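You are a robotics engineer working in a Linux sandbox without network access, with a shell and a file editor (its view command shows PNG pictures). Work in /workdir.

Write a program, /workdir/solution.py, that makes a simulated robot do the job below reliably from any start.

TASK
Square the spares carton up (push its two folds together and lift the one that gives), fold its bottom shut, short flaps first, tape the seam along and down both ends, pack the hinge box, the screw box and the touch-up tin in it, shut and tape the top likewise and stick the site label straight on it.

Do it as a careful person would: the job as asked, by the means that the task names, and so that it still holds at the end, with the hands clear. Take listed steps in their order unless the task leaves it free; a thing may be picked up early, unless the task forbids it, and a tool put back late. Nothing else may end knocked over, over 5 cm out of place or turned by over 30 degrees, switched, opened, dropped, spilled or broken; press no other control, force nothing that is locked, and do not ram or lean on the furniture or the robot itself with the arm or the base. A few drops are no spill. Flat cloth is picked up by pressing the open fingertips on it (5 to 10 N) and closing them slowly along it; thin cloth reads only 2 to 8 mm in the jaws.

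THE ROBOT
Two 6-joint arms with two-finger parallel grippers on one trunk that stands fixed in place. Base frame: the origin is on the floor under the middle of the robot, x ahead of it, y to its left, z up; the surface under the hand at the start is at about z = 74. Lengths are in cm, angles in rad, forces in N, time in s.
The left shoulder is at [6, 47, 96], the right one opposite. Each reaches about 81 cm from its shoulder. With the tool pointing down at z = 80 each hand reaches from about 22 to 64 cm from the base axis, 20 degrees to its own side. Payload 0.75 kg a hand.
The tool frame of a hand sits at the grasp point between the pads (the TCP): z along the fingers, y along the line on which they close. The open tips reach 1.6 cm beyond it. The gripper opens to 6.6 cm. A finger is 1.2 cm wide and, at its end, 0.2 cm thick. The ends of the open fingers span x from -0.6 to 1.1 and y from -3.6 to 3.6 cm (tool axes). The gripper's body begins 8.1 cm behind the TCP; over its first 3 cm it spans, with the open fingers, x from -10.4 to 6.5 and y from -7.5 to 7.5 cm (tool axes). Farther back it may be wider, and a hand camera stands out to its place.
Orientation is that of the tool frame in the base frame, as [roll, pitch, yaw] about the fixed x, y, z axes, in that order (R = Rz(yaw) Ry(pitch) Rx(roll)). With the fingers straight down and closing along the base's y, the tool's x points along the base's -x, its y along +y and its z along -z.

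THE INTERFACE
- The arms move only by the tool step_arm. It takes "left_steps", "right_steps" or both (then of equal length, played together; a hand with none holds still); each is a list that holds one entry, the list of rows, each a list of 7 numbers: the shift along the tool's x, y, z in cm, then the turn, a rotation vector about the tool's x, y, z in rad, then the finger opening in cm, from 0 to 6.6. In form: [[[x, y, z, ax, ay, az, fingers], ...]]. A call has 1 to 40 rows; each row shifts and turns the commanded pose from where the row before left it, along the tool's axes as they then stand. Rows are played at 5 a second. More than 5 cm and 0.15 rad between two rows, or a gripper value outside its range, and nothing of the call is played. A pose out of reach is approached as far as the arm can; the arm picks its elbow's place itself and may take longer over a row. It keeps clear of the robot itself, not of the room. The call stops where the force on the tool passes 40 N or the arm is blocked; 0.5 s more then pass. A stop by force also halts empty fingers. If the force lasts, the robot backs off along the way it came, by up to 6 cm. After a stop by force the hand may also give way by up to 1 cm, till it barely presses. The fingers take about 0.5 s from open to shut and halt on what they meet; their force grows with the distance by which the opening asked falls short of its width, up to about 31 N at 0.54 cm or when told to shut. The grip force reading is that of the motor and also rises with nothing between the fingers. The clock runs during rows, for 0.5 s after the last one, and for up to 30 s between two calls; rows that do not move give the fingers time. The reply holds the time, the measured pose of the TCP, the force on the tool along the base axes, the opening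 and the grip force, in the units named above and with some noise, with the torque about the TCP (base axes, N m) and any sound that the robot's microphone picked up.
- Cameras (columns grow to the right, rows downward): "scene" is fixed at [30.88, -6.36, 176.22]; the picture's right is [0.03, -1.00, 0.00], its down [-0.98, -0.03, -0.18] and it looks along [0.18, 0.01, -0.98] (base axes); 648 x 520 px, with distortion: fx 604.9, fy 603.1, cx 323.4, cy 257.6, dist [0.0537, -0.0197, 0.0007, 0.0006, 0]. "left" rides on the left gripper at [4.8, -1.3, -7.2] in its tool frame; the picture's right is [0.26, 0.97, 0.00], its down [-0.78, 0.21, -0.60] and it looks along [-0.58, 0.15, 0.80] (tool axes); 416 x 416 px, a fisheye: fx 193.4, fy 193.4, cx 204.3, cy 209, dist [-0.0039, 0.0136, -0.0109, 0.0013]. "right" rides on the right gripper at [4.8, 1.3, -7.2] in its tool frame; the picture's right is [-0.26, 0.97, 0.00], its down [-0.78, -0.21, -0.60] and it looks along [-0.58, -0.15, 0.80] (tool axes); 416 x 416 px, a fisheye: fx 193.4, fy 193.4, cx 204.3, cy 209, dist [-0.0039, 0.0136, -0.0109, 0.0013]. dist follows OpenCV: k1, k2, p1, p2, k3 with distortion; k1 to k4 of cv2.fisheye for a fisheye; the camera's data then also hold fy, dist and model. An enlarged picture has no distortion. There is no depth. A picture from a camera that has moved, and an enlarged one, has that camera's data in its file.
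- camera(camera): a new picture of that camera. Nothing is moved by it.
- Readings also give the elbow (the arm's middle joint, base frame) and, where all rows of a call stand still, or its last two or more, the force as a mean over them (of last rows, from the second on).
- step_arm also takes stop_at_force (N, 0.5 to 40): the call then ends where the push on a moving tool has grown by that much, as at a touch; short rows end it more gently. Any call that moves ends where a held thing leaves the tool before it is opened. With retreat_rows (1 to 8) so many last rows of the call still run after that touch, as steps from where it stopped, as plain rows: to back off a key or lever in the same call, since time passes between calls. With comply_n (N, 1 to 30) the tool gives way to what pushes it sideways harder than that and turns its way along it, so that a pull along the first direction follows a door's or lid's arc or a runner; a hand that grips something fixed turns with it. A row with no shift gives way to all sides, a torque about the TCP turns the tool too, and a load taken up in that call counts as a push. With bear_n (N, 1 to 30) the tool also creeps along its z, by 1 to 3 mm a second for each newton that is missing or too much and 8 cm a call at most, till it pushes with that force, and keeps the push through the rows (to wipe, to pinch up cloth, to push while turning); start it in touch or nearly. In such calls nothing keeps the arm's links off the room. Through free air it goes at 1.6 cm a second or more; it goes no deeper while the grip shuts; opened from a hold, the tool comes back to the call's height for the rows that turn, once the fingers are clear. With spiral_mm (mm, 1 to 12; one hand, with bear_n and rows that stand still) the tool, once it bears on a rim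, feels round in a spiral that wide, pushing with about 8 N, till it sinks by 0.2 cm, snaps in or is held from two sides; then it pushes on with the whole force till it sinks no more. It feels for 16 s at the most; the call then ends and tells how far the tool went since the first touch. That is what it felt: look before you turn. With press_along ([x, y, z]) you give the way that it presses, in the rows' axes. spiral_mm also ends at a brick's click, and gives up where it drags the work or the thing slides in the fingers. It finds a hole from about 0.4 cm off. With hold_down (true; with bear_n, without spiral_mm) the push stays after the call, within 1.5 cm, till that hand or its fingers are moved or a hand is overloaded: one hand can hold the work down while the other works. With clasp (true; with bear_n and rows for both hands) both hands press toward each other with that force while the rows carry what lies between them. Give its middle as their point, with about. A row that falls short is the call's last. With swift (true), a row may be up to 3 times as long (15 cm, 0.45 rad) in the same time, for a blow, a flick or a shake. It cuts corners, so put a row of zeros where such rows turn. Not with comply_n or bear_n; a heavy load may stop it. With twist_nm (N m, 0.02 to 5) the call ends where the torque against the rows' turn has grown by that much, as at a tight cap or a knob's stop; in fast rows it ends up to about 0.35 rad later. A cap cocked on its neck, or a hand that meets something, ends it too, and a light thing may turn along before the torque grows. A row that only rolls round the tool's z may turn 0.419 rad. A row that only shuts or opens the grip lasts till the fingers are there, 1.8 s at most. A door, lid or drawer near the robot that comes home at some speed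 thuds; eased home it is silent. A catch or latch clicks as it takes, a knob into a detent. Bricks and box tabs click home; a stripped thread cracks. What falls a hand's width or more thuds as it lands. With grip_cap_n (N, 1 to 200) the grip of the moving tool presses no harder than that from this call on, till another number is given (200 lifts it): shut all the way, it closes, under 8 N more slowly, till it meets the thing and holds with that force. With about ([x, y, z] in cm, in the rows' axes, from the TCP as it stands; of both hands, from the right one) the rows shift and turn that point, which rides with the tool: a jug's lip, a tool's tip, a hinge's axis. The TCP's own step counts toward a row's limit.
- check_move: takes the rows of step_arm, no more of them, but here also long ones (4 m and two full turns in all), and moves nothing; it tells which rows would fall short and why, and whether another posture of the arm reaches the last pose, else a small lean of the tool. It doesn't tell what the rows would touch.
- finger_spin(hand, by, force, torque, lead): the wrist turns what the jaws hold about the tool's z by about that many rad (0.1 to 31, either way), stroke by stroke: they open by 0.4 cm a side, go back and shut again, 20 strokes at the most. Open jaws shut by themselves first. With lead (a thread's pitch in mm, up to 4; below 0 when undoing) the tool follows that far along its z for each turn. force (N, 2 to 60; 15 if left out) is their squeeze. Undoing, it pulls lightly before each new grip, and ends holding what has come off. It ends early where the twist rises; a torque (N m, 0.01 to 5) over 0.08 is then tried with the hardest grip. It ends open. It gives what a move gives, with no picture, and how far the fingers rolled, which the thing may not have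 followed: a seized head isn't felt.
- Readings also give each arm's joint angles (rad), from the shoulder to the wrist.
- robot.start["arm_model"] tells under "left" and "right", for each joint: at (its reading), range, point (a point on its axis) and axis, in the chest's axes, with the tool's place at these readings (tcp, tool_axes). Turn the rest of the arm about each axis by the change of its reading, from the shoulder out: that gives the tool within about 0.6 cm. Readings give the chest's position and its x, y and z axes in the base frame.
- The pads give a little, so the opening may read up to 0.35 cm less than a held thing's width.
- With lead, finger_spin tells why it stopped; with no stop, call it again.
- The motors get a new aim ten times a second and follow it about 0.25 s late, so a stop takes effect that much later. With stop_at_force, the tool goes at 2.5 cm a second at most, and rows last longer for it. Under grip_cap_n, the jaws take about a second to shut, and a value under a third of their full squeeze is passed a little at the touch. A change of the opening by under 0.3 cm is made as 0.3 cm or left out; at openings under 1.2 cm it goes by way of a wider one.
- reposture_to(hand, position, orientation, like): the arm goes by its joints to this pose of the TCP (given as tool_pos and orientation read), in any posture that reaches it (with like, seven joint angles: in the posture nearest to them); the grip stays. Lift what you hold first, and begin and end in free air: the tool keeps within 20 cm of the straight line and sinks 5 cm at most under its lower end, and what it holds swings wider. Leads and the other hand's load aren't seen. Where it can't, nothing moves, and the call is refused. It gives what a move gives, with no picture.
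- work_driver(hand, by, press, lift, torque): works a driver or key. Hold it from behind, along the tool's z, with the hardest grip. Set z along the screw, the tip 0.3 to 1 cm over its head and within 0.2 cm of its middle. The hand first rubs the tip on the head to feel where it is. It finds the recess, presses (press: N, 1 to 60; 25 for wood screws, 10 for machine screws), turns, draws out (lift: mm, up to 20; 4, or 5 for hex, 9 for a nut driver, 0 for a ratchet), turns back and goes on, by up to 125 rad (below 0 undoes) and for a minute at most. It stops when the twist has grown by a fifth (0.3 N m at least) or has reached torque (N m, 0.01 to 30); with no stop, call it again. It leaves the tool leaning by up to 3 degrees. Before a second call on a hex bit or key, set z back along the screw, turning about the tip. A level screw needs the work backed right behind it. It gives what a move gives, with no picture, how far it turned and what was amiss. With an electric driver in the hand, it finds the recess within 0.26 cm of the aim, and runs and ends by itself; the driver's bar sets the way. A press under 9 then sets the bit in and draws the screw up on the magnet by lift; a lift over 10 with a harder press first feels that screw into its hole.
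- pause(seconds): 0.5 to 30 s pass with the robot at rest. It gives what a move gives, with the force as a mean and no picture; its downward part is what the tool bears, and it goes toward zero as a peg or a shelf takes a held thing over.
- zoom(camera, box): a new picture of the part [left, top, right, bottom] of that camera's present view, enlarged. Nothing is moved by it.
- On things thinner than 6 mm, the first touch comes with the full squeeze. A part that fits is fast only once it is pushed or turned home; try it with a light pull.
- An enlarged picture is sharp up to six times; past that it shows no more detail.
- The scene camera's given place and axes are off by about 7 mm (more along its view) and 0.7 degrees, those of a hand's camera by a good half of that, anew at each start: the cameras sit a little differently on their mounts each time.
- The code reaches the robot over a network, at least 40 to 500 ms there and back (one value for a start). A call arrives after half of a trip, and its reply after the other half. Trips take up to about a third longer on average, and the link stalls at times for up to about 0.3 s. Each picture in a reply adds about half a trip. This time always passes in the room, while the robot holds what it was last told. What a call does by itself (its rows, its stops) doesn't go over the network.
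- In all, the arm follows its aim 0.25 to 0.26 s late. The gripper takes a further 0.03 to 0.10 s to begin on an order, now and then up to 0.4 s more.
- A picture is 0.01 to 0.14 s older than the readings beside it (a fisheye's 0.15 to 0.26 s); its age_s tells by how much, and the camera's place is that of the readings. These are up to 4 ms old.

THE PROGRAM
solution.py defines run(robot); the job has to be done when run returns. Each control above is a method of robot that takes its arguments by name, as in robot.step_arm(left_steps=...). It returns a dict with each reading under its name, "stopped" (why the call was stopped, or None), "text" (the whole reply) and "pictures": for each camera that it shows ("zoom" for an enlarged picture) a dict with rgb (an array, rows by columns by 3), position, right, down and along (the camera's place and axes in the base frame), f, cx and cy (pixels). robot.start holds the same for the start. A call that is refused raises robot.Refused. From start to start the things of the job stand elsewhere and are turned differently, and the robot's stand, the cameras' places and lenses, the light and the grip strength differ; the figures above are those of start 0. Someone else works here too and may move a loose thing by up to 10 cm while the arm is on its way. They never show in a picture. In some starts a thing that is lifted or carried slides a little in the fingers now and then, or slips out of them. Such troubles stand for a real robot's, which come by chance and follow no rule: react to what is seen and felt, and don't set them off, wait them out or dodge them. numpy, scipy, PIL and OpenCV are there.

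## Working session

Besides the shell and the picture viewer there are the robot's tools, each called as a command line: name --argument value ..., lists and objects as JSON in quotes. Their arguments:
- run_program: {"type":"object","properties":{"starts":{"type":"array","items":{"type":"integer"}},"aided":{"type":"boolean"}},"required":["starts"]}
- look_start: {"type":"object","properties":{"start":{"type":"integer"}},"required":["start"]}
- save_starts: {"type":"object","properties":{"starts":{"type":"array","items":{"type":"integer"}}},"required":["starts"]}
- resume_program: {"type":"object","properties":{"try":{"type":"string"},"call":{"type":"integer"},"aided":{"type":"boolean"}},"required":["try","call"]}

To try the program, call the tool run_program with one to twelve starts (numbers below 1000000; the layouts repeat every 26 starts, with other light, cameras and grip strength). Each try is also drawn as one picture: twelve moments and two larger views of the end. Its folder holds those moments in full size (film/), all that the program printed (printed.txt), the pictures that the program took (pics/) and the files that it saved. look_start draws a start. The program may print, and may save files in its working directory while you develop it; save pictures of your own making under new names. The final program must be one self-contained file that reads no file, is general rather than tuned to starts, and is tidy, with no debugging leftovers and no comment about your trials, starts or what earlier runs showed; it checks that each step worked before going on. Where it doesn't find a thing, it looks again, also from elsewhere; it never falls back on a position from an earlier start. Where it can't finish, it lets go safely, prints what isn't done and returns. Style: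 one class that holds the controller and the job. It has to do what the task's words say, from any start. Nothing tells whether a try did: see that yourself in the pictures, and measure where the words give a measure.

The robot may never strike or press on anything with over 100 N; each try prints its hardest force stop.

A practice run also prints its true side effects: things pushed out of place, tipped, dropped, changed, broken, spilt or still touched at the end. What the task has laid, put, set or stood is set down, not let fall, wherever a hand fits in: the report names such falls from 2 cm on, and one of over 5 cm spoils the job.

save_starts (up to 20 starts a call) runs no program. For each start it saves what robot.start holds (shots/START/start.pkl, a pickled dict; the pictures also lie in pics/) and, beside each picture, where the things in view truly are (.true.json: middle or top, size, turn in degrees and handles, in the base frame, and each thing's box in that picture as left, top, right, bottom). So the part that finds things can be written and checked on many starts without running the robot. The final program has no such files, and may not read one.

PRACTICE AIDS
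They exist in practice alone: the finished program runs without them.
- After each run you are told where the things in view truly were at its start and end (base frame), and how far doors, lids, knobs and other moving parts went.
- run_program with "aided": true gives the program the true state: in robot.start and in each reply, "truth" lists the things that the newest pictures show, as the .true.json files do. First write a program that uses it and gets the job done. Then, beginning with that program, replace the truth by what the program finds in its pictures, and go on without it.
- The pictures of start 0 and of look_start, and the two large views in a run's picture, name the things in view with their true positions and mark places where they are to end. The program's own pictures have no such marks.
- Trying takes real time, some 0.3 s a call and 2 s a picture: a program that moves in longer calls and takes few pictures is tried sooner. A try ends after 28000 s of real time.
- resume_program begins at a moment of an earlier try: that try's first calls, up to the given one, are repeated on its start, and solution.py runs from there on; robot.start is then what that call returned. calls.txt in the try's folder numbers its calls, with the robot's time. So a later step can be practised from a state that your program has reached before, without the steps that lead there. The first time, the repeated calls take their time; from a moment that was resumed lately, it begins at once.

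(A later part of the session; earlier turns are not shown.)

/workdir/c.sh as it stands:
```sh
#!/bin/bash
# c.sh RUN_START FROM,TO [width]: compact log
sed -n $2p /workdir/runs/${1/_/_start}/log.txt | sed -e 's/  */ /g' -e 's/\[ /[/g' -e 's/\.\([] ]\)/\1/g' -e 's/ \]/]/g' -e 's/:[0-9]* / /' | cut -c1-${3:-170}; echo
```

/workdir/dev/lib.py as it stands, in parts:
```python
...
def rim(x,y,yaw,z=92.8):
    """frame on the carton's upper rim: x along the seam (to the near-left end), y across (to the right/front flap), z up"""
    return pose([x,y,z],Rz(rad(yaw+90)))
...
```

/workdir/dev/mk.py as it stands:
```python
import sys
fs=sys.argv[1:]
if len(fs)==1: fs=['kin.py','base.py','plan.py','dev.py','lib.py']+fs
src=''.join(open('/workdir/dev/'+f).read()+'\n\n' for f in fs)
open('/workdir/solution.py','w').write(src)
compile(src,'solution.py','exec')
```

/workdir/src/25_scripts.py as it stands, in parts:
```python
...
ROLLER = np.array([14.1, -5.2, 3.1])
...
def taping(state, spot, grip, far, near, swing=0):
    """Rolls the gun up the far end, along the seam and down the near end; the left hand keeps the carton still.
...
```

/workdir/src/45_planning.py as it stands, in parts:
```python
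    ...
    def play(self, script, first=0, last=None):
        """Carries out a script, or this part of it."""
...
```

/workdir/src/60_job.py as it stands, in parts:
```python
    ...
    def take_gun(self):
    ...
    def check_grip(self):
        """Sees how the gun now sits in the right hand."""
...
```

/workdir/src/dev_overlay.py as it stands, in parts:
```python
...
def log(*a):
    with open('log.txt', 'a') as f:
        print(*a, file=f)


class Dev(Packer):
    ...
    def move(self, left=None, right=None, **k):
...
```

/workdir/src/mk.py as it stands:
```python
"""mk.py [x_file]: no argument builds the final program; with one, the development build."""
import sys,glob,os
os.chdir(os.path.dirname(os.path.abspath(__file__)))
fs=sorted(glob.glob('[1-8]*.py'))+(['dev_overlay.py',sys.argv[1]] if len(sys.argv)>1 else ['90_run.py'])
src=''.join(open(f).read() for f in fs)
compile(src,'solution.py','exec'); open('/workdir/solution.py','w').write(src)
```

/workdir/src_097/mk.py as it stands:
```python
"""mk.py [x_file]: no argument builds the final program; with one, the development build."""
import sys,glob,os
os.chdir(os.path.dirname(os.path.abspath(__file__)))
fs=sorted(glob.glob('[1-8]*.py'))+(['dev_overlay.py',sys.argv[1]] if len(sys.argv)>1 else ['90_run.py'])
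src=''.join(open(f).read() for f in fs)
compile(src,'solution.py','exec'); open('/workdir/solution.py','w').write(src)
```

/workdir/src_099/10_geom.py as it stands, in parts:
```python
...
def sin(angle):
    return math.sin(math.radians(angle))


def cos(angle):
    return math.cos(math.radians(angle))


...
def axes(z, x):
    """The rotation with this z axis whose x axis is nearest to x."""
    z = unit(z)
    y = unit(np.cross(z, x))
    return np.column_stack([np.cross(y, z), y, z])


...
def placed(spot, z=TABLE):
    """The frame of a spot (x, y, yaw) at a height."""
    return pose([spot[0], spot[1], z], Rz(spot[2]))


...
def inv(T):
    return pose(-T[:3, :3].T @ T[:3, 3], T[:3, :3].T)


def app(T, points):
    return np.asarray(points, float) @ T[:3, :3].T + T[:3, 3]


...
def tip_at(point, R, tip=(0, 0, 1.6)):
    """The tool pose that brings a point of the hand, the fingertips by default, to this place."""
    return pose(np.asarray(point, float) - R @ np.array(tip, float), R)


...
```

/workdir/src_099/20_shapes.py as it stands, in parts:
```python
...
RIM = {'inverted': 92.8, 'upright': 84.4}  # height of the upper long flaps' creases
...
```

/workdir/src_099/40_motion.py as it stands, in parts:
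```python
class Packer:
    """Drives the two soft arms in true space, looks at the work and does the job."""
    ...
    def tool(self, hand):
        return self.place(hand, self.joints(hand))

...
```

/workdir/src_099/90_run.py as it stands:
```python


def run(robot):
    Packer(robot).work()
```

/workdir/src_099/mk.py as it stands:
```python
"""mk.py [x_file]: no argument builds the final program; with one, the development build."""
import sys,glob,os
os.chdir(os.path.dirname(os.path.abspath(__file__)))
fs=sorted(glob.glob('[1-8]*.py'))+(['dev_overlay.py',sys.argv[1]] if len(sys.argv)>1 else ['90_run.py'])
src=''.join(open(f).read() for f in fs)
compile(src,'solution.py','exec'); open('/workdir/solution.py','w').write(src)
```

```bash
cd /workdir; cat > sn.py <<'E'
import sys,glob,re
for r in sys.argv[1:]:
  for d in sorted(glob.glob(f'runs/{r}_start*')):
    rows=[];snd=''
    for l in open(d+'/log.txt'):
        if 'NOTE' in l: snd+=re.sub(r'.*NOTE \d+ ','',l.strip()).replace('heard: ','')[:30]; continue
        m=re.search(r'\[(\d+)\] (\w+):.*R p.* F\[(.*?)\] w([\d.]+) roller \[(.*?)\] aim \[(.*?)\] s(-?\d+)',l)
        if m:
            p,a=([float(x) for x in m[k].split()] for k in (5,6)); rows.append((p,a,m[7],m[4],snd)); snd=''
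            if len(rows)>1 and abs(rows[-2][1][0]-19)<.2 and abs(rows[-2][1][2]-4)<.6:
                print(d[5:].replace('start',''),' | '.join(f'{p[2]:.1f} s{s} {w[1:]} {n}' for p,a,s,w,n in rows[-5:-1]),'||',rows[-1][4])
E
python3 sn.py 098 099 100 101
```

```text
098_28 -1.1 s8 .18 rip | -2.8 s7 .18 rip | -4.1 s7 .18 rip | 3.3 s61 .18 snap || 
098_28 -0.9 s19 .24 rip | -2.6 s23 .26 rip | -3.5 s25 .26 rip | 3.7 s61 .24 snap || 
098_41 -1.3 s8 .18 rip | -2.6 s8 .18 rip | -4.3 s7 .18 rip | 3.3 s62 .18 snap || 
098_41 -1.2 s16 .18 rip | -2.7 s20 .22 rip | -3.6 s22 .22 rip | 3.3 s61 .22 snap || 
098_52 -0.8 s8 .2 rip | -2.2 s7 .2 rip | -3.7 s7 .2 rip | 3.6 s61 .2 snap || 
098_52 -1.1 s15 .23 rip | -2.9 s20 .26 rip | -3.8 s23 .29 rip | 3.4 s61 .23 snap || 
098_60 -0.9 s8 .2 rip | -2.5 s7 .23 rip | -4.1 s7 .23 rip | 3.3 s61 .23 snap || 
098_60 -0.9 s18 .35 rip | -2.6 s23 .35 rip | -3.5 s25 .35 snap, rip | 3.5 s61 .35 snap || 
098_73 -1.1 s8 .18 rip | -2.6 s8 .18 rip | -4.2 s8 .18 rip | 3.3 s61 .18 snap || 
098_73 -0.9 s18 .27 rip | -2.5 s23 .31 rip | -3.5 s25 .33  | 3.6 s61 .33 snap || 
099_36 -1.2 s7 .27 rip | -2.9 s7 .27 rip | -4.3 s7 .27  | 2.9 s61 .27 snap || 
099_40 -0.8 s8 .21  | -2.5 s8 .21 rip | -4.0 s8 .21 rip | 3.5 s61 .21 snap || 
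099_40 -1.0 s15 .24 rip | -2.8 s20 .3 rip | -3.7 s22 .32  | 3.3 s61 .3 snap || 
099_71 -2.5 s8 .46  | -2.6 s7 .48 rip | -3.8 s7 .48  | 3.6 s61 .48 snap || 
101_27 -0.7 s-8 .18 rip | -2.2 s-3 .2 rip | -3.6 s2 .18  | 3.7 s61 .18  || snap
101_27 -1.1 s-8 .18 rip | -2.4 s-4 .18 rip | -4.1 s2 .18 rip | 3.0 s61 .18  || snap
101_33 -1.0 s-8 .2 rip | -2.3 s-4 .2 rip | -3.9 s2 .2 rip | 3.3 s61 .2  || snap
101_33 -0.8 s-5 .2 rip | -2.3 s0 .2 rip | -3.8 s5 .2 rip | 3.8 s61 .2 snap || 
101_36 -1.0 s-7 .18 rip | -2.1 s-4 .18 rip | -3.8 s2 .18  | 3.2 s62 .18 rip, snap || 
101_39 -1.2 s-8 .19 rip | -2.3 s-4 .19 rip | -3.8 s1 .19  | 3.3 s61 .19 rip || snap
101_39 -1.0 s-8 .19 rip | -2.0 s-4 .19 rip | -3.5 s1 .19  | 3.4 s61 .19  || snap
101_44 -1.3 s-8 .19 rip | -2.5 s-4 .19 rip | -3.9 s1 .19 rip | 3.2 s61 .19 snap || 
101_50 -2.0 s-3 .18  | -2.4 s-2 .18 rip, rip | -3.7 s2 .18  | 3.7 s61 .18  || snap
101_50 -1.0 s-8 .18 rip | -2.4 s-4 .18 rip | -3.8 s1 .18  | 3.3 s61 .18  || snap
101_71 -1.0 s-8 .19 rip | -2.2 s-3 .19 rip | -3.8 s2 .3 rip | 3.6 s62 .3 snap || 
101_71 -2.1 s22 .54  | 2.3 s23 .54 rip | -3.0 s24 .54  | 4.0 s61 .43 snap || 
```

```bash
cd /workdir/src; grep "^== 6t" ../runs/101_start39/log.txt; cat > x_cut.py <<'E'

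REPLAN, PEEK, FIRST, LAST = False, False, 0, 99


def run(robot):
    b = Dev(robot, '/workdir/runs/101_start39/6t.pkl')
    state = b.state; rim = placed(b.spots[state], RIM[state])
    b.take_gun(); b.check_grip()
    s = taping(state, b.spots[state], b.grip_on_gun, 165, 3); b.play(s, 0, 1); b.check_grip()
    s = taping(state, b.spots[state], b.grip_on_gun, 165, 3); b.play(s, 0, len(s) - 3)

    def roller(along, up, slope): return rim @ tip_at([along, 0, up], axes(Y, -X * cos(slope) - Z * sin(slope)), ROLLER) @ b.grip_on_gun

    def go(name, marks, force=0):
        out = []
        for m in marks:
            b.heard = []
            Packer.move(b, right=roller(*m), push={'right': -force * rim[:3, 0]}, speed=6)
            p = app(inv(rim) @ b.tool('right') @ inv(b.grip_on_gun), ROLLER)
            out.append(f'{np.round(m, 1).tolist()}>{p[0]:.1f}' + ''.join(' ' + h.upper() for h in b.heard))
            if 'snap' in b.heard: break
        log('EXP', name, *out)

    def press():
        go('back', [(17, -1.1, 10), (14.6, -1.1, -7)]); go('press', [(13.6, -1.1, -7), (13.6, -2.7, -2), (13.6, -4.6, 3)], 7)
    L = lambda a, c, n: [tuple(v) for v in np.linspace(a, c, n + 1)[1:]]
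    try:
        go('D', [(13.9, -4.3, 3)] + L((13.9, -4.3, 3), (17, -2, 42), 4) + L((17, -2, 42), (21, 0, 55), 3) + L((21, 0, 55), (19, 4, 62), 3) + L((19, 4, 62), (19, 14, 62), 5))
        press(); go('A', [(13.9, -4.3, s) for s in range(3, 72, 5)])
        press(); go('B', [(17, -4.3, s) for s in range(3, 72, 5)])
        press(); go('E', [(13.6, -4.3, s) for s in range(3, 72, 5)], 2)
        press(); go('B2', [(15.3, -4.3, s) for s in range(3, 72, 5)])
        press(); go('C', [(14 + d, -4.3, 3) for d in range(0, 9, 2)] + [(22, -4.3 + d, 3) for d in range(2, 20, 2)])
    except RuntimeError as e:
        log('EXP fail', e)
E
python3 mk.py x_cut.py
```

```text
== 6t call 187 t 389
```

resume_program --try "101_start39" --call 187 --aided true

```text
start 39: the program crashed; ended at 425 s after 14 calls; force stops 0; side effects: site carton back bottom is still touched; site carton front bottom is still touched; site tape gun is still touched; picture: runs/102_start39/film.png
truly, at the start (base frame, cm): spares carton middle [46.0, -10.0, 74.2], turned -76.0 degrees; hinge box middle [55.9, 34.4, 75.8], turned -68.0 degrees; spares carton inside top [41.7, -11.1, 82.8], turned -76.0 degrees; screw box middle [46.9, 15.1, 75.9], turned -63.0 degrees; touch-up tin middle [45.4, 31.4, 76.0], turned -94.0 degrees; site label middle [60.9, 14.0, 81.5], turned -84.0 degrees; spares carton left bottom flap middle [36.5, -8.8, 74.9], turned to 0.0 degrees (shut 90.0, open 0.0); spares carton front bottom flap middle [37.0, -12.3, 74.2], turned to 0.0 degrees (shut 90.0, open 0.0); spares carton left wall middle [45.2, -6.6, 74.9], turned to 2.0 degrees (shut 90.0, open 0.0); spares carton back bottom flap middle [41.2, -28.8, 75.2], turned to 0.0 degrees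 (shut 90.0, open 0.0); spares carton left top flap middle [53.9, -4.3, 74.9], turned to 0.0 degrees (shut 90.0, open 0.0); spares carton front top flap middle [55.1, -7.7, 74.2], turned to 0.0 degrees (shut 90.0, open 0.0); spares carton back wall middle [50.3, -26.4, 75.2], turned to 178.0 degrees (shut 90.0, open 0.0); label feeder middle [63.5, 14.2, 77.7], turned -84.0 degrees
truly, at the end (base frame, cm): spares carton middle [37.5, -16.4, 87.6], turned -37.0 degrees; hinge box middle [55.9, 34.4, 75.8], turned -68.0 degrees; spares carton inside top [42.7, -9.5, 92.1], turned -37.0 degrees; screw box middle [42.8, 41.3, 75.9], turned -90.0 degrees; touch-up tin middle [45.4, 31.4, 76.0], turned -94.0 degrees; site label middle [60.9, 14.0, 81.5], turned -84.0 degrees; spares carton left bottom flap middle [36.6, -5.0, 92.3], turned to 90.0 degrees (shut 90.0, open 0.0); red tape gun middle [67.5, -27.9, 88.2], turned 140.0 degrees; spares carton back bottom flap middle [45.8, -6.3, 92.7], turned to 90.3 degrees (shut 90.0, open 0.0); spares carton front bottom flap middle [40.1, -12.9, 92.7], turned to 90.3 degrees (shut 90.0, open 0.0); spares carton left wall middle [33.2, -2.3, 87.6], turned to 88.2 degrees (shut 90.0, open 0.0); spares carton back wall middle [48.4, -2.9, 87.6], turned to 91.8 degrees (shut 90.0, open 0.0); spares carton right bottom flap middle [49.3, -14.3, 92.3], turned to 90.0 degrees (shut 90.0, open 0.0); spares carton left top flap middle [33.2, -2.3, 78.6], turned to 0.1 degrees (shut 90.0, open 0.0); spares carton back top flap middle [48.5, -2.6, 78.3], turned to -3.3 degrees (shut 90.0, open 0.0); spares carton right wall middle [52.7, -17.0, 87.6], turned to 88.2 degrees (shut 90.0, open 0.0)
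truly, parts that move: spares carton left bottom flap turns from 90 (shut) to 0 (open) degrees: 0 at the start, -16.6 to 136.9 on the way, 90 at the end; spares carton front bottom flap turns from 90 (shut) to 0 (open) degrees: 0 at the start, -1.6 to 90.3 on the way, 90.3 at the end; spares carton left wall turns from 90 (shut) to 0 (open) degrees: 2 at the start, 2 to 135 on the way, 88.2 at the end; spares carton back bottom flap turns from 90 (shut) to 0 (open) degrees: 0 at the start, -1.4 to 90.3 on the way, 90.3 at the end; spares carton left top flap turns from 90 (shut) to 0 (open) degrees: 0 at the start, 0 to 0.1 on the way, 0.1 at the end; spares carton front top flap turns from 90 (shut) to 0 (open) degrees: 0 at the start, -4.2 to 6.1 on the way, 5.6 at the end; spares carton back wall turns from 90 (shut) to 0 (open) degrees: 178 at the start, 45 to 178 on the way, 91.8 at the end; spares carton back top flap turns from 90 (shut) to 0 (open) degrees: 0 at the start, -4 to 6 on the way, -3.3 at the end
Traceback (most recent call last):
  File "solution.py", line 2397, in run
    s = taping(state, b.spots[state], b.grip_on_gun, 165, 3); b.play(s, 0, len(s) - 3)
                                                              ~~~~~~^^^^^^^^^^^^^^^^^^
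  File "solution.py", line 2226, in play
    super().play(script, first, last)
    ~~~~~~~~~~~~^^^^^^^^^^^^^^^^^^^^^
  File "solution.py", line 1358, in play
    raise RuntimeError('the work is out of reach')
RuntimeError: the work is out of reach
```

```bash
cd /workdir/src; sed -i 's/165, 3)/150, 3)/' x_cut.py; python3 mk.py x_cut.py; cd ..; grep -h -B3 "tight" runs/102_start39/log.txt | cut -c1-200 | grep -v "^\[" | tail -4; ./c.sh 101_27 170,177 200;  ./c.sh 101_36 415,422 200
```

```text
  slip [0.63 0.6  0.6  0.6  0.6  0.62] roller [ 0.2   0.   -0.74] swing 3.7
  gun in hand (age 0): centre [ 0.1 -0.1 -1.8] handle [ 0.1 -0.3 -1.7] pivot 0.3
  tight  r0strength=0.6
[184] take_gun R p[43.1 -45.2 82] e[-0.3 -0 -0.3] F[-4 -0 0] w5.44
[185] take_gun R p[43.7 -45.2 76.6] e[0.3 0 0.3] F[2 1 2] w5.44
[186] take_gun R p[43.6 -45.2 76.5] e[0.3 0 0.2] F[-2 -0 3] w2.38
[187] take_gun R p[43.6 -45 87.4] e[0.3 0.2 0.6] F[6 -2 -8] w2.18 roller [-37.9 15.9 -5.3] aim [-37.8 16.3 -6] s-13
 slip [0.14 0.7 0.7 0.7 0.7 0.7] roller [-0.44 0 -4.62] swing 14.7
 gun in hand (age 0) centre [-0.2 0.3 -0.5] handle [-0.3 0.3 -0.6] pivot -0.5
 tight tape r16sing=0.4 r17sing=0.2 r18sing=0.4
TROUBLE the work is out of reach [('tape', 2012)]

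[422] take_gun R p[43.3 -55 82.2] e[-0.1 -0 -0.1] F[2 0 1] w5.46
[423] take_gun R p[43.4 -54.9 76.5] e[0 0.1 0.2] F[2 0 3] w5.46
[424] take_gun R p[43.4 -54.8 76.4] e[0 0.1 0.1] F[-2 1 4] w2.18
[425] take_gun R p[43.5 -54.8 87] e[0.1 0.2 0.1] F[7 -4 -9] w2.18 roller [-40.1 25.4 -0.5] aim [-40.1 25.6 -0.6] s-0
 slip [0.34 0.42 0.4 0.4 0.4 0.43] roller [-0.99 0 -8.35] swing 25.6
 gun in hand (age 0) centre [-1.1 -0 1.5] handle [-0.3 0.1 -2.5] pivot -25.1
 tight tape r16sing=0.3 r17sing=0.1 r18sing=0.4
TROUBLE the work is out of reach [('tape', 2012)]
```

resume_program --try "101_start39" --call 187 --aided true

```text
start 39: the program ran to its end; ended at 594 s after 135 calls; force stops 0; side effects: site carton back bottom is still touched; site tape gun is still touched; picture: runs/103_start39/film.png
truly, at the start (base frame, cm): spares carton middle [46.0, -10.0, 74.2], turned -76.0 degrees; hinge box middle [55.9, 34.4, 75.8], turned -68.0 degrees; spares carton inside top [41.7, -11.1, 82.8], turned -76.0 degrees; screw box middle [46.9, 15.1, 75.9], turned -63.0 degrees; touch-up tin middle [45.4, 31.4, 76.0], turned -94.0 degrees; site label middle [60.9, 14.0, 81.5], turned -84.0 degrees; spares carton left bottom flap middle [36.5, -8.8, 74.9], turned to 0.0 degrees (shut 90.0, open 0.0); spares carton front bottom flap middle [37.0, -12.3, 74.2], turned to 0.0 degrees (shut 90.0, open 0.0); spares carton left wall middle [45.2, -6.6, 74.9], turned to 2.0 degrees (shut 90.0, open 0.0); spares carton back bottom flap middle [41.2, -28.8, 75.2], turned to 0.0 degrees (shut 90.0, open 0.0); spares carton left top flap middle [53.9, -4.3, 74.9], turned to 0.0 degrees (shut 90.0, open 0.0); spares carton front top flap middle [55.1, -7.7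, 74.2], turned to 0.0 degrees (shut 90.0, open 0.0); spares carton back wall middle [50.3, -26.4, 75.2], turned to 178.0 degrees (shut 90.0, open 0.0); label feeder middle [63.5, 14.2, 77.7], turned -84.0 degrees
truly, at the end (base frame, cm): spares carton middle [38.2, -16.2, 87.6], turned -36.0 degrees; hinge box middle [55.9, 34.4, 75.8], turned -68.0 degrees; spares carton inside top [43.2, -9.2, 92.1], turned -36.0 degrees; screw box middle [42.8, 41.3, 75.9], turned -90.0 degrees; touch-up tin middle [45.4, 31.4, 76.0], turned -94.0 degrees; site label middle [60.9, 14.0, 81.5], turned -84.0 degrees; spares carton back bottom flap middle [46.2, -5.9, 92.7], turned to 90.3 degrees (shut 90.0, open 0.0); red tape gun middle [15.0, 12.4, 97.3], turned -38.0 degrees; spares carton left bottom flap middle [37.0, -4.8, 92.3], turned to 90.0 degrees (shut 90.0, open 0.0); spares carton back wall middle [48.8, -2.4, 87.6], turned to 91.8 degrees (shut 90.0, open 0.0); spares carton front bottom flap middle [40.7, -12.7, 92.7], turned to 90.0 degrees (shut 90.0, open 0.0); spares carton left wall middle [33.6, -2.2, 87.6], turned to 88.2 degrees (shut 90.0, open 0.0); spares carton right bottom flap middle [49.9, -13.8, 92.3], turned to 90.0 degrees (shut 90.0, open 0.0); spares carton back top flap middle [48.7, -2.4, 78.3], turned to 0.3 degrees (shut 90.0, open 0.0); spares carton right wall middle [53.3, -16.4, 87.6], turned to 88.2 degrees (shut 90.0, open 0.0); spares carton left top flap middle [33.6, -2.2, 78.7], turned to 0.1 degrees (shut 90.0, open 0.0)
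truly, parts that move: spares carton left bottom flap turns from 90 (shut) to 0 (open) degrees: 0 at the start, 0 to 90 on the way, 90 at the end; spares carton front bottom flap turns from 90 (shut) to 0 (open) degrees: 0 at the start, 0 to 90.3 on the way, 90 at the end; spares carton left wall turns from 90 (shut) to 0 (open) degrees: 2 at the start, 2 to 88.2 on the way, 88.2 at the end; spares carton back bottom flap turns from 90 (shut) to 0 (open) degrees: 0 at the start, 0 to 90.3 on the way, 90.3 at the end; spares carton left top flap turns from 90 (shut) to 0 (open) degrees: 0 at the start, 0 to 0.1 on the way, 0.1 at the end; spares carton front top flap turns from 90 (shut) to 0 (open) degrees: 0 at the start, 0 to 5.9 on the way, 5.6 at the end; spares carton back wall turns from 90 (shut) to 0 (open) degrees: 178 at the start, 91.8 to 178 on the way, 91.8 at the end; spares carton right bottom flap turns from 90 (shut) to 0 (open) degrees: 90 at the start, 90 to 90 on the way, 90 at the end
```

```bash
cd /workdir; grep EXP runs/103_start39/log.txt | grep -v "EXP back" | sed -e 's/\.0\([],]\)/\1/g' -e 's/, /,/g' -e 's/,-4.3,/,,/g'
```

```text
EXP D [13.9,,3]>13.3 [14.7,-3.7,12.8]>14.1 [15.4,-3.2,22.5]>15.1 [16.2,-2.6,32.2]>15.9 [17,-2,42]>16.5 [18.3,-1.3,46.3]>17.8 [19.7,-0.7,50.7]>19.4 [21,0,55]>20.8 [20.3,1.3,57.3]>20.0 [19.7,2.7,59.7]>19.1 [19,4,62]>18.6 [19,6,62]>18.6 SNAP
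EXP press [13.6,-1.1,-7]>13.2 RIP [13.6,-2.7,-2]>13.2 RIP [13.6,-4.6,3]>13.3
EXP A [13.9,,3]>13.3 [13.9,,8]>13.4 [13.9,,13]>13.3 [13.9,,18]>13.5 [13.9,,23]>13.3 [13.9,,28]>13.4 [13.9,,33]>13.4 [13.9,,38]>13.5 [13.9,,43]>13.5 [13.9,,48]>13.4 [13.9,,53]>13.6 [13.9,,58]>13.8 SNAP
EXP press [13.6,-1.1,-7]>13.2 RIP [13.6,-2.7,-2]>13.2 RIP [13.6,-4.6,3]>13.2
EXP B [17,,3]>16.8 [17,,8]>16.4 [17,,13]>16.3 [17,,18]>16.5 [17,,23]>16.4 [17,,28]>16.4 [17,,33]>16.4 [17,,38]>16.5 [17,,43]>16.6 [17,,48]>16.4 [17,,53]>16.4 [17,,58]>16.6 [17,,63]>16.5 [17,,68]>16.5
EXP press [13.6,-1.1,-7]>13.2 RIP [13.6,-2.7,-2]>13.1 [13.6,-4.6,3]>13.2 RIP
EXP E [13.6,,3]>13.2 [13.6,,8]>13.2 [13.6,,13]>13.2 [13.6,,18]>13.2 [13.6,,23]>13.2 [13.6,,28]>13.2 [13.6,,33]>13.2 [13.6,,38]>13.2 [13.6,,43]>13.2 [13.6,,48]>13.2 [13.6,,53]>13.4 SNAP
EXP press [13.6,-1.1,-7]>13.2 RIP [13.6,-2.7,-2]>13.2 RIP [13.6,-4.6,3]>13.1
EXP B2 [15.3,,3]>15.1 [15.3,,8]>14.7 [15.3,,13]>14.9 [15.3,,18]>14.9 [15.3,,23]>15.1 [15.3,,28]>15.1 [15.3,,33]>14.9 [15.3,,38]>14.8 [15.3,,43]>14.9 [15.3,,48]>15.1 [15.3,,53]>14.9 [15.3,,58]>15.0 [15.3,,63]>14.9 [15.3,,68]>15.0
EXP press [13.6,-1.1,-7]>13.4 RIP [13.6,-2.7,-2]>13.3 RIP [13.6,-4.6,3]>13.3
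EXP C [14,,3]>13.6 [16,,3]>15.8 [18,,3]>17.9 [20,,3]>19.7 [22,,3]>21.6 [22,-2.3,3]>21.7 [22,-0.3,3]>21.7 SNAP
```

```bash
cd /workdir; ./c.sh 101_40 50,58 170; ./c.sh 101_33 39,45 170;  ./c.sh 101_50 176,183 190; ./c.sh 101_33 272,281 150;  ./c.sh 101_33 450,457 190; grep -n "slip \[" runs/101_start36/log.txt | cut -c1-120
```

```text
[60] put L p[43.5 30.4 76.3] e[-0.1 0.1 -0.1] F[1 -1 3] w5.12
[61] put L p[43.5 30.4 76.2] e[-0.1 0.1 -0.2] F[1 0 2] w6.3
[62] put L p[43.5 30.3 84.3] e[-0 0 0] F[1 -0 -3] w6.3
 find hinge box share [0.87] [43.6 30.3 0.2] true [43.4 30.3 0]
[64] pick L p[45.2 11.5 84.9] e[-0.2 -0.3 -0.5] F[-6 5 1] w6.61
[65] pick L p[45.4 11.6 81] e[-0 -0.2 0.1] F[0 -1 2] w6.61
 find screw box share [0.83] [45.4 11.8 -1.3] true [45.1 11.7 -2]
[66] pick L p[45.4 11.6 81] e[-0 -0.2 0.1] F[0 -1 2] w6.61
TROUBLE the left hand cannot reach [45 12 81] [('make_room', 1751), ('pick', 1781), ('rows', 1116), ('posture', 1102)]

(np.float64(25.25), np.float64(44.75)) {('shut', 'inverted') array([38., -11., 148]), ('shut', 'upright'): array([41.39, -11.5 , 147.01]), 'square': array([44.38, -11.26,
#### 2 make_room t=115 cpu=14 mem=219
[51] pick L p[43.1 15.4 85.2] e[-0.1 -0.3 -0.2] F[1 -0 2] w6.61
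[52] pick L p[43.2 15.6 81] e[-0.1 -0.1 0.1] F[1 -1 2] w6.61
 find hinge box share [0.81] [43.2 15.9 115.8] true [43.2 15.8 116]
[53] pick L p[43.2 15.6 81] e[-0.1 -0.1 0.1] F[1 -1 2] w6.61
TROUBLE the left hand cannot reach [43 16 80] [('make_room', 1751), ('pick', 1781), ('rows', 1116), ('posture', 1102)]

[191] tape R p[42.8 -39.2 125.7] e[-0.1 0.2 -0.1] F[4 3 -2] w2.18 roller [-30.9 32.9 23.4] aim [-31.2 33.1 23.8] s26
[193] tape R p[66.4 -27.7 91.9] e[-0.2 0.3 -1.2] F[-9 -1 -2] w2.18 roller [-15.6 0.1 -6.1] aim [-16 -0 -5] s153
 slip [0.63 0.93 0.96 0.94 0.94 0.93] roller [0.33 0 -4.21] swing 13.8
 gun in hand (age 0) centre [0.1 0 -0.8] handle [0 0 -0.8] pivot -0.1
 tight tape r16sing=0.5 r17sing=0.3 r18sing=0.6
 NOTE 196 stopped in row 2 (right hand) the force on the tool passed its limit at 40 N (the readings are from after the stop); the commanded pose is now the measured one
[196] tape R p[65.2 -28.8 88.8] e[0 0 0] F[-1 0 -2] w2.18 roller [-15.6 0.7 -9.7] aim [-15.6 0.7 -9.7] s151
TROUBLE a move ended early stopped in row 2 (right hand): the force on the tool passed its limit at 40 N (the readings are from after the stop); the commanded pose is now the measured one [(

[268] let_go R p[17 1.4 113.2] e[-0.1 0.3 -0.7] F[0 1 -9] w2.2
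[269] let_go R p[17 1.4 113.2] e[-0.1 0.3 -0.7] F[-1 1 -8] w2.2
 NOTE 270 heard snap
[270] let_go R p[15.4 -1.1 116.4] e[-0.1 0.3 -0.7] F[0 6 -3] w2.2 roller [19.1 2.8 6.7] aim [19.1 3 7.3] s61
 slip [0.49 0.83 0.79 0.8 0.71 0.57] roller [0.26 0 -2.68] swing 6.8
 gun in hand (age 0) centre [0.1 0.2 -0.6] handle [-0 0.4 -0.8] pivot -1.1
[273] lay_gun_down R p[42.4 -39.8 129.9] e[-0.1 -0.1 -0.1] F[5 3 -1] w2.2 roller [-9.7 5.6 37.3] aim [-9.7 5.4 37.4] s158
 NOTE 276 stopped in row 3 (right hand) the held thing left the tool; the commanded pose is now the measured one
[276] lay_gun_down R p[42.2 -56.1 86.6] e[0 0 0] F[0 0 -1] w0.0 roller [-42.2 25.8 -9.2] aim [-42.2 25.8 -9.2] s-1
TROUBLE a move ended early stopped in row 3 (right hand): the held thing left the tool; the commanded pose is now the measured one [('let_go', 2122), 

 gun in hand (age 0) centre [-0.9 0.4 -2] handle [-0 0.4 2.2] pivot 26.4
[419] tape R p[42.4 -38.1 123.4] e[-0.1 0.4 -0.1] F[5 2 -1] w2.2 roller [-23.8 27.6 13.9] aim [-24.2 27.9 14.1] s59
[421] tape R p[66.9 -29.6 91.8] e[-0.2 -0.1 -1.4] F[-9 -0 -1] w2.2 roller [-15.8 0.3 -6.1] aim [-16 0 -5] s154
 slip [0.33 0.33 0.37 0.38 0.45 0.76] roller [-2.95 0 -11.74] swing 40.2
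 gun in hand (age 0) centre [0.5 -0.1 -0.6] handle [0.4 -0.1 -0.7] pivot -0.6
 NOTE 424 stopped in row 4 (right hand) the force on the tool passed its limit at 40 N (the readings are from after the stop); the commanded pose is now the measured one
[424] tape R p[66.8 -28.7 90.5] e[0 0 0] F[-7 -1 -3] w2.2 roller [-18.9 -10.8 -7.4] aim [-18.9 -10.8 -7.4] s148
TROUBLE a move ended early stopped in row 4 (right hand): the force on the tool passed its limit at 40 N (the readings are from after the stop); the commanded pose is now the measured one [(

174:  slip [0.27 0.39 0.39 0.4  0.41 0.52] roller [-0.67  0.   -7.51] swing 23.0
177:  slip [0.64 0.63 0.63 0.63 0.63 0.31] roller [ 0.27  0.   -0.11] swing 0.9
230:  slip [0.89 0.89 0.89 0.89 0.89 0.28] roller [0.2  0.   0.17] swing -0.5
419:  slip [0.34 0.42 0.4  0.4  0.4  0.43] roller [-0.99  0.   -8.35] swing 25.6
427:  slip [0.59 0.54 0.57 0.57 0.57 0.35] roller [ 0.2   0.   -0.16] swing 0.7
448:  slip [0.36 0.39 0.39 0.4  0.4  0.48] roller [-0.8  0.  -7.5] swing 23.2
453:  slip [0.85 0.85 0.85 0.85 0.85 0.48] roller [ 0.17  0.   -0.49] swing 2.0
472:  slip [0.6  0.55 0.63 0.57 0.6  0.35] roller [-0.08  0.   -1.  ] swing 3.8
495:  slip [0.37 0.42 0.4  0.44 0.45 0.45] roller [-0.58  0.   -7.23] swing 22.0
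500:  slip [0.88 0.88 0.88 0.88 0.82 0.31] roller [ 0.28  0.   -0.31] swing 1.3
519:  slip [0.56 0.58 0.55 0.55 0.57 0.2 ] roller [ 0.17  0.   -0.72] swing 2.5
542:  slip [0.28 0.48 0.48 0.48 0.48 0.48] roller [ 0.22  0.   -0.71] swing 3.0
546:  slip [0.73 0.74 0.76 0.74 0.74 0.76] roller [ 0.16  0.   -0.66] swing 2.7
```

```bash
cd /workdir; grep "^l pick" runs/101_start40/fric.txt | sed -n 6,8p | cut -c1-90; grep "^l pick" runs/101_start33/fric.txt | sed -n 1,3p | cut -c1-90; grep -n "^\[42[5-9]\]" runs/101_start36/log.txt | cut -c1-30; ls runs/101_start36/dump | grep -E "^042"; cat dm.py | head -30
```

```text
l pick 64 0.0 0.0 18 0.737 0.732 1.156 0.003 1.269 -2.506 0.92 1.0 -1.0 0.99 -1.0 -1.0 -0.
l pick 65 0.0 0.0 8 0.737 0.78 1.204 -0.008 1.16 -2.495 0.9 1.0 1.0 0.98 -1.0 -0.99 0.1 -7
l pick 66 0.0 0.0 8 0.737 0.78 1.204 -0.008 1.16 -2.495 0.9 1.0 1.0 0.98 -1.0 -0.99 -2.7 -
l pick 51 0.0 0.0 18 0.599 0.377 1.931 0.762 0.42 -1.201 1.0 1.0 1.0 1.0 -1.0 -1.0 4.8 -0.
l pick 52 0.0 0.0 8 0.594 0.472 1.961 1.049 0.34 -1.509 1.0 1.0 1.0 1.0 -1.0 -1.0 -0.5 -12
l pick 53 0.0 0.0 8 0.594 0.472 1.961 1.049 0.34 -1.509 1.0 1.0 1.0 1.0 -1.0 -1.0 -3.0 -8.
418:[425] take_gun:1984 R p[ 4
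424:[429] let_go:2106 R p[ 43.
0421_right.pkl
0426_right.pkl
0427_scene.pkl
0428_scene.pkl
"""dm.py COLS SCALE [crop=l,t,r,b] RUN_START:CALL ... : montage of dumped pictures -> /tmp/a.png"""
import sys,glob,pickle,cv2,numpy as np
cols,scale=int(sys.argv[1]),float(sys.argv[2]); ims=[]; crop=None
for a in sys.argv[3:]:
    if a.startswith('crop='): crop=list(map(int,a[5:].split(','))) if a[5:] else None; continue
    r,cs=a.split(':'); run,st=r.split('_')
    for c in cs.split(','):
        f=sorted(glob.glob(f'/workdir/runs/{run}_start{st}/dump/*.pkl')); f=[x for x in f if int(x.split('/')[-1][:4])>=int(c)][0]
        d=pickle.load(open(f,'rb')); im=d['pic']['rgb']
        if crop and d['src']=='scene': im=im[crop[1]:crop[3],crop[0]:crop[2]]
        im=cv2.resize(im,None,fx=scale,fy=scale,interpolation=cv2.INTER_CUBIC if scale>1 else cv2.INTER_AREA)
        cv2.putText(im,f"{st}:{d['calls']}",(3,12),0,.4,(255,255,0)); ims.append(im)
H=max(i.shape[0] for i in ims); W=max(i.shape[1] for i in ims)
ims=[np.pad(i,((0,H-i.shape[0]+2),(0,W-i.shape[1]+2),(0,0))) for i in ims]
while len(ims)%cols: ims.append(ims[0]*0)
cv2.imwrite('/tmp/a.png',np.vstack([np.hstack(ims[i:i+cols]) for i in range(0,len(ims),cols)])[...,::-1])
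```

```bash
cd /workdir; python3 dm.py 3 0.8 crop=330,60,648,460 101_36:426,427 101_39:196
```

```text
(no output)
```

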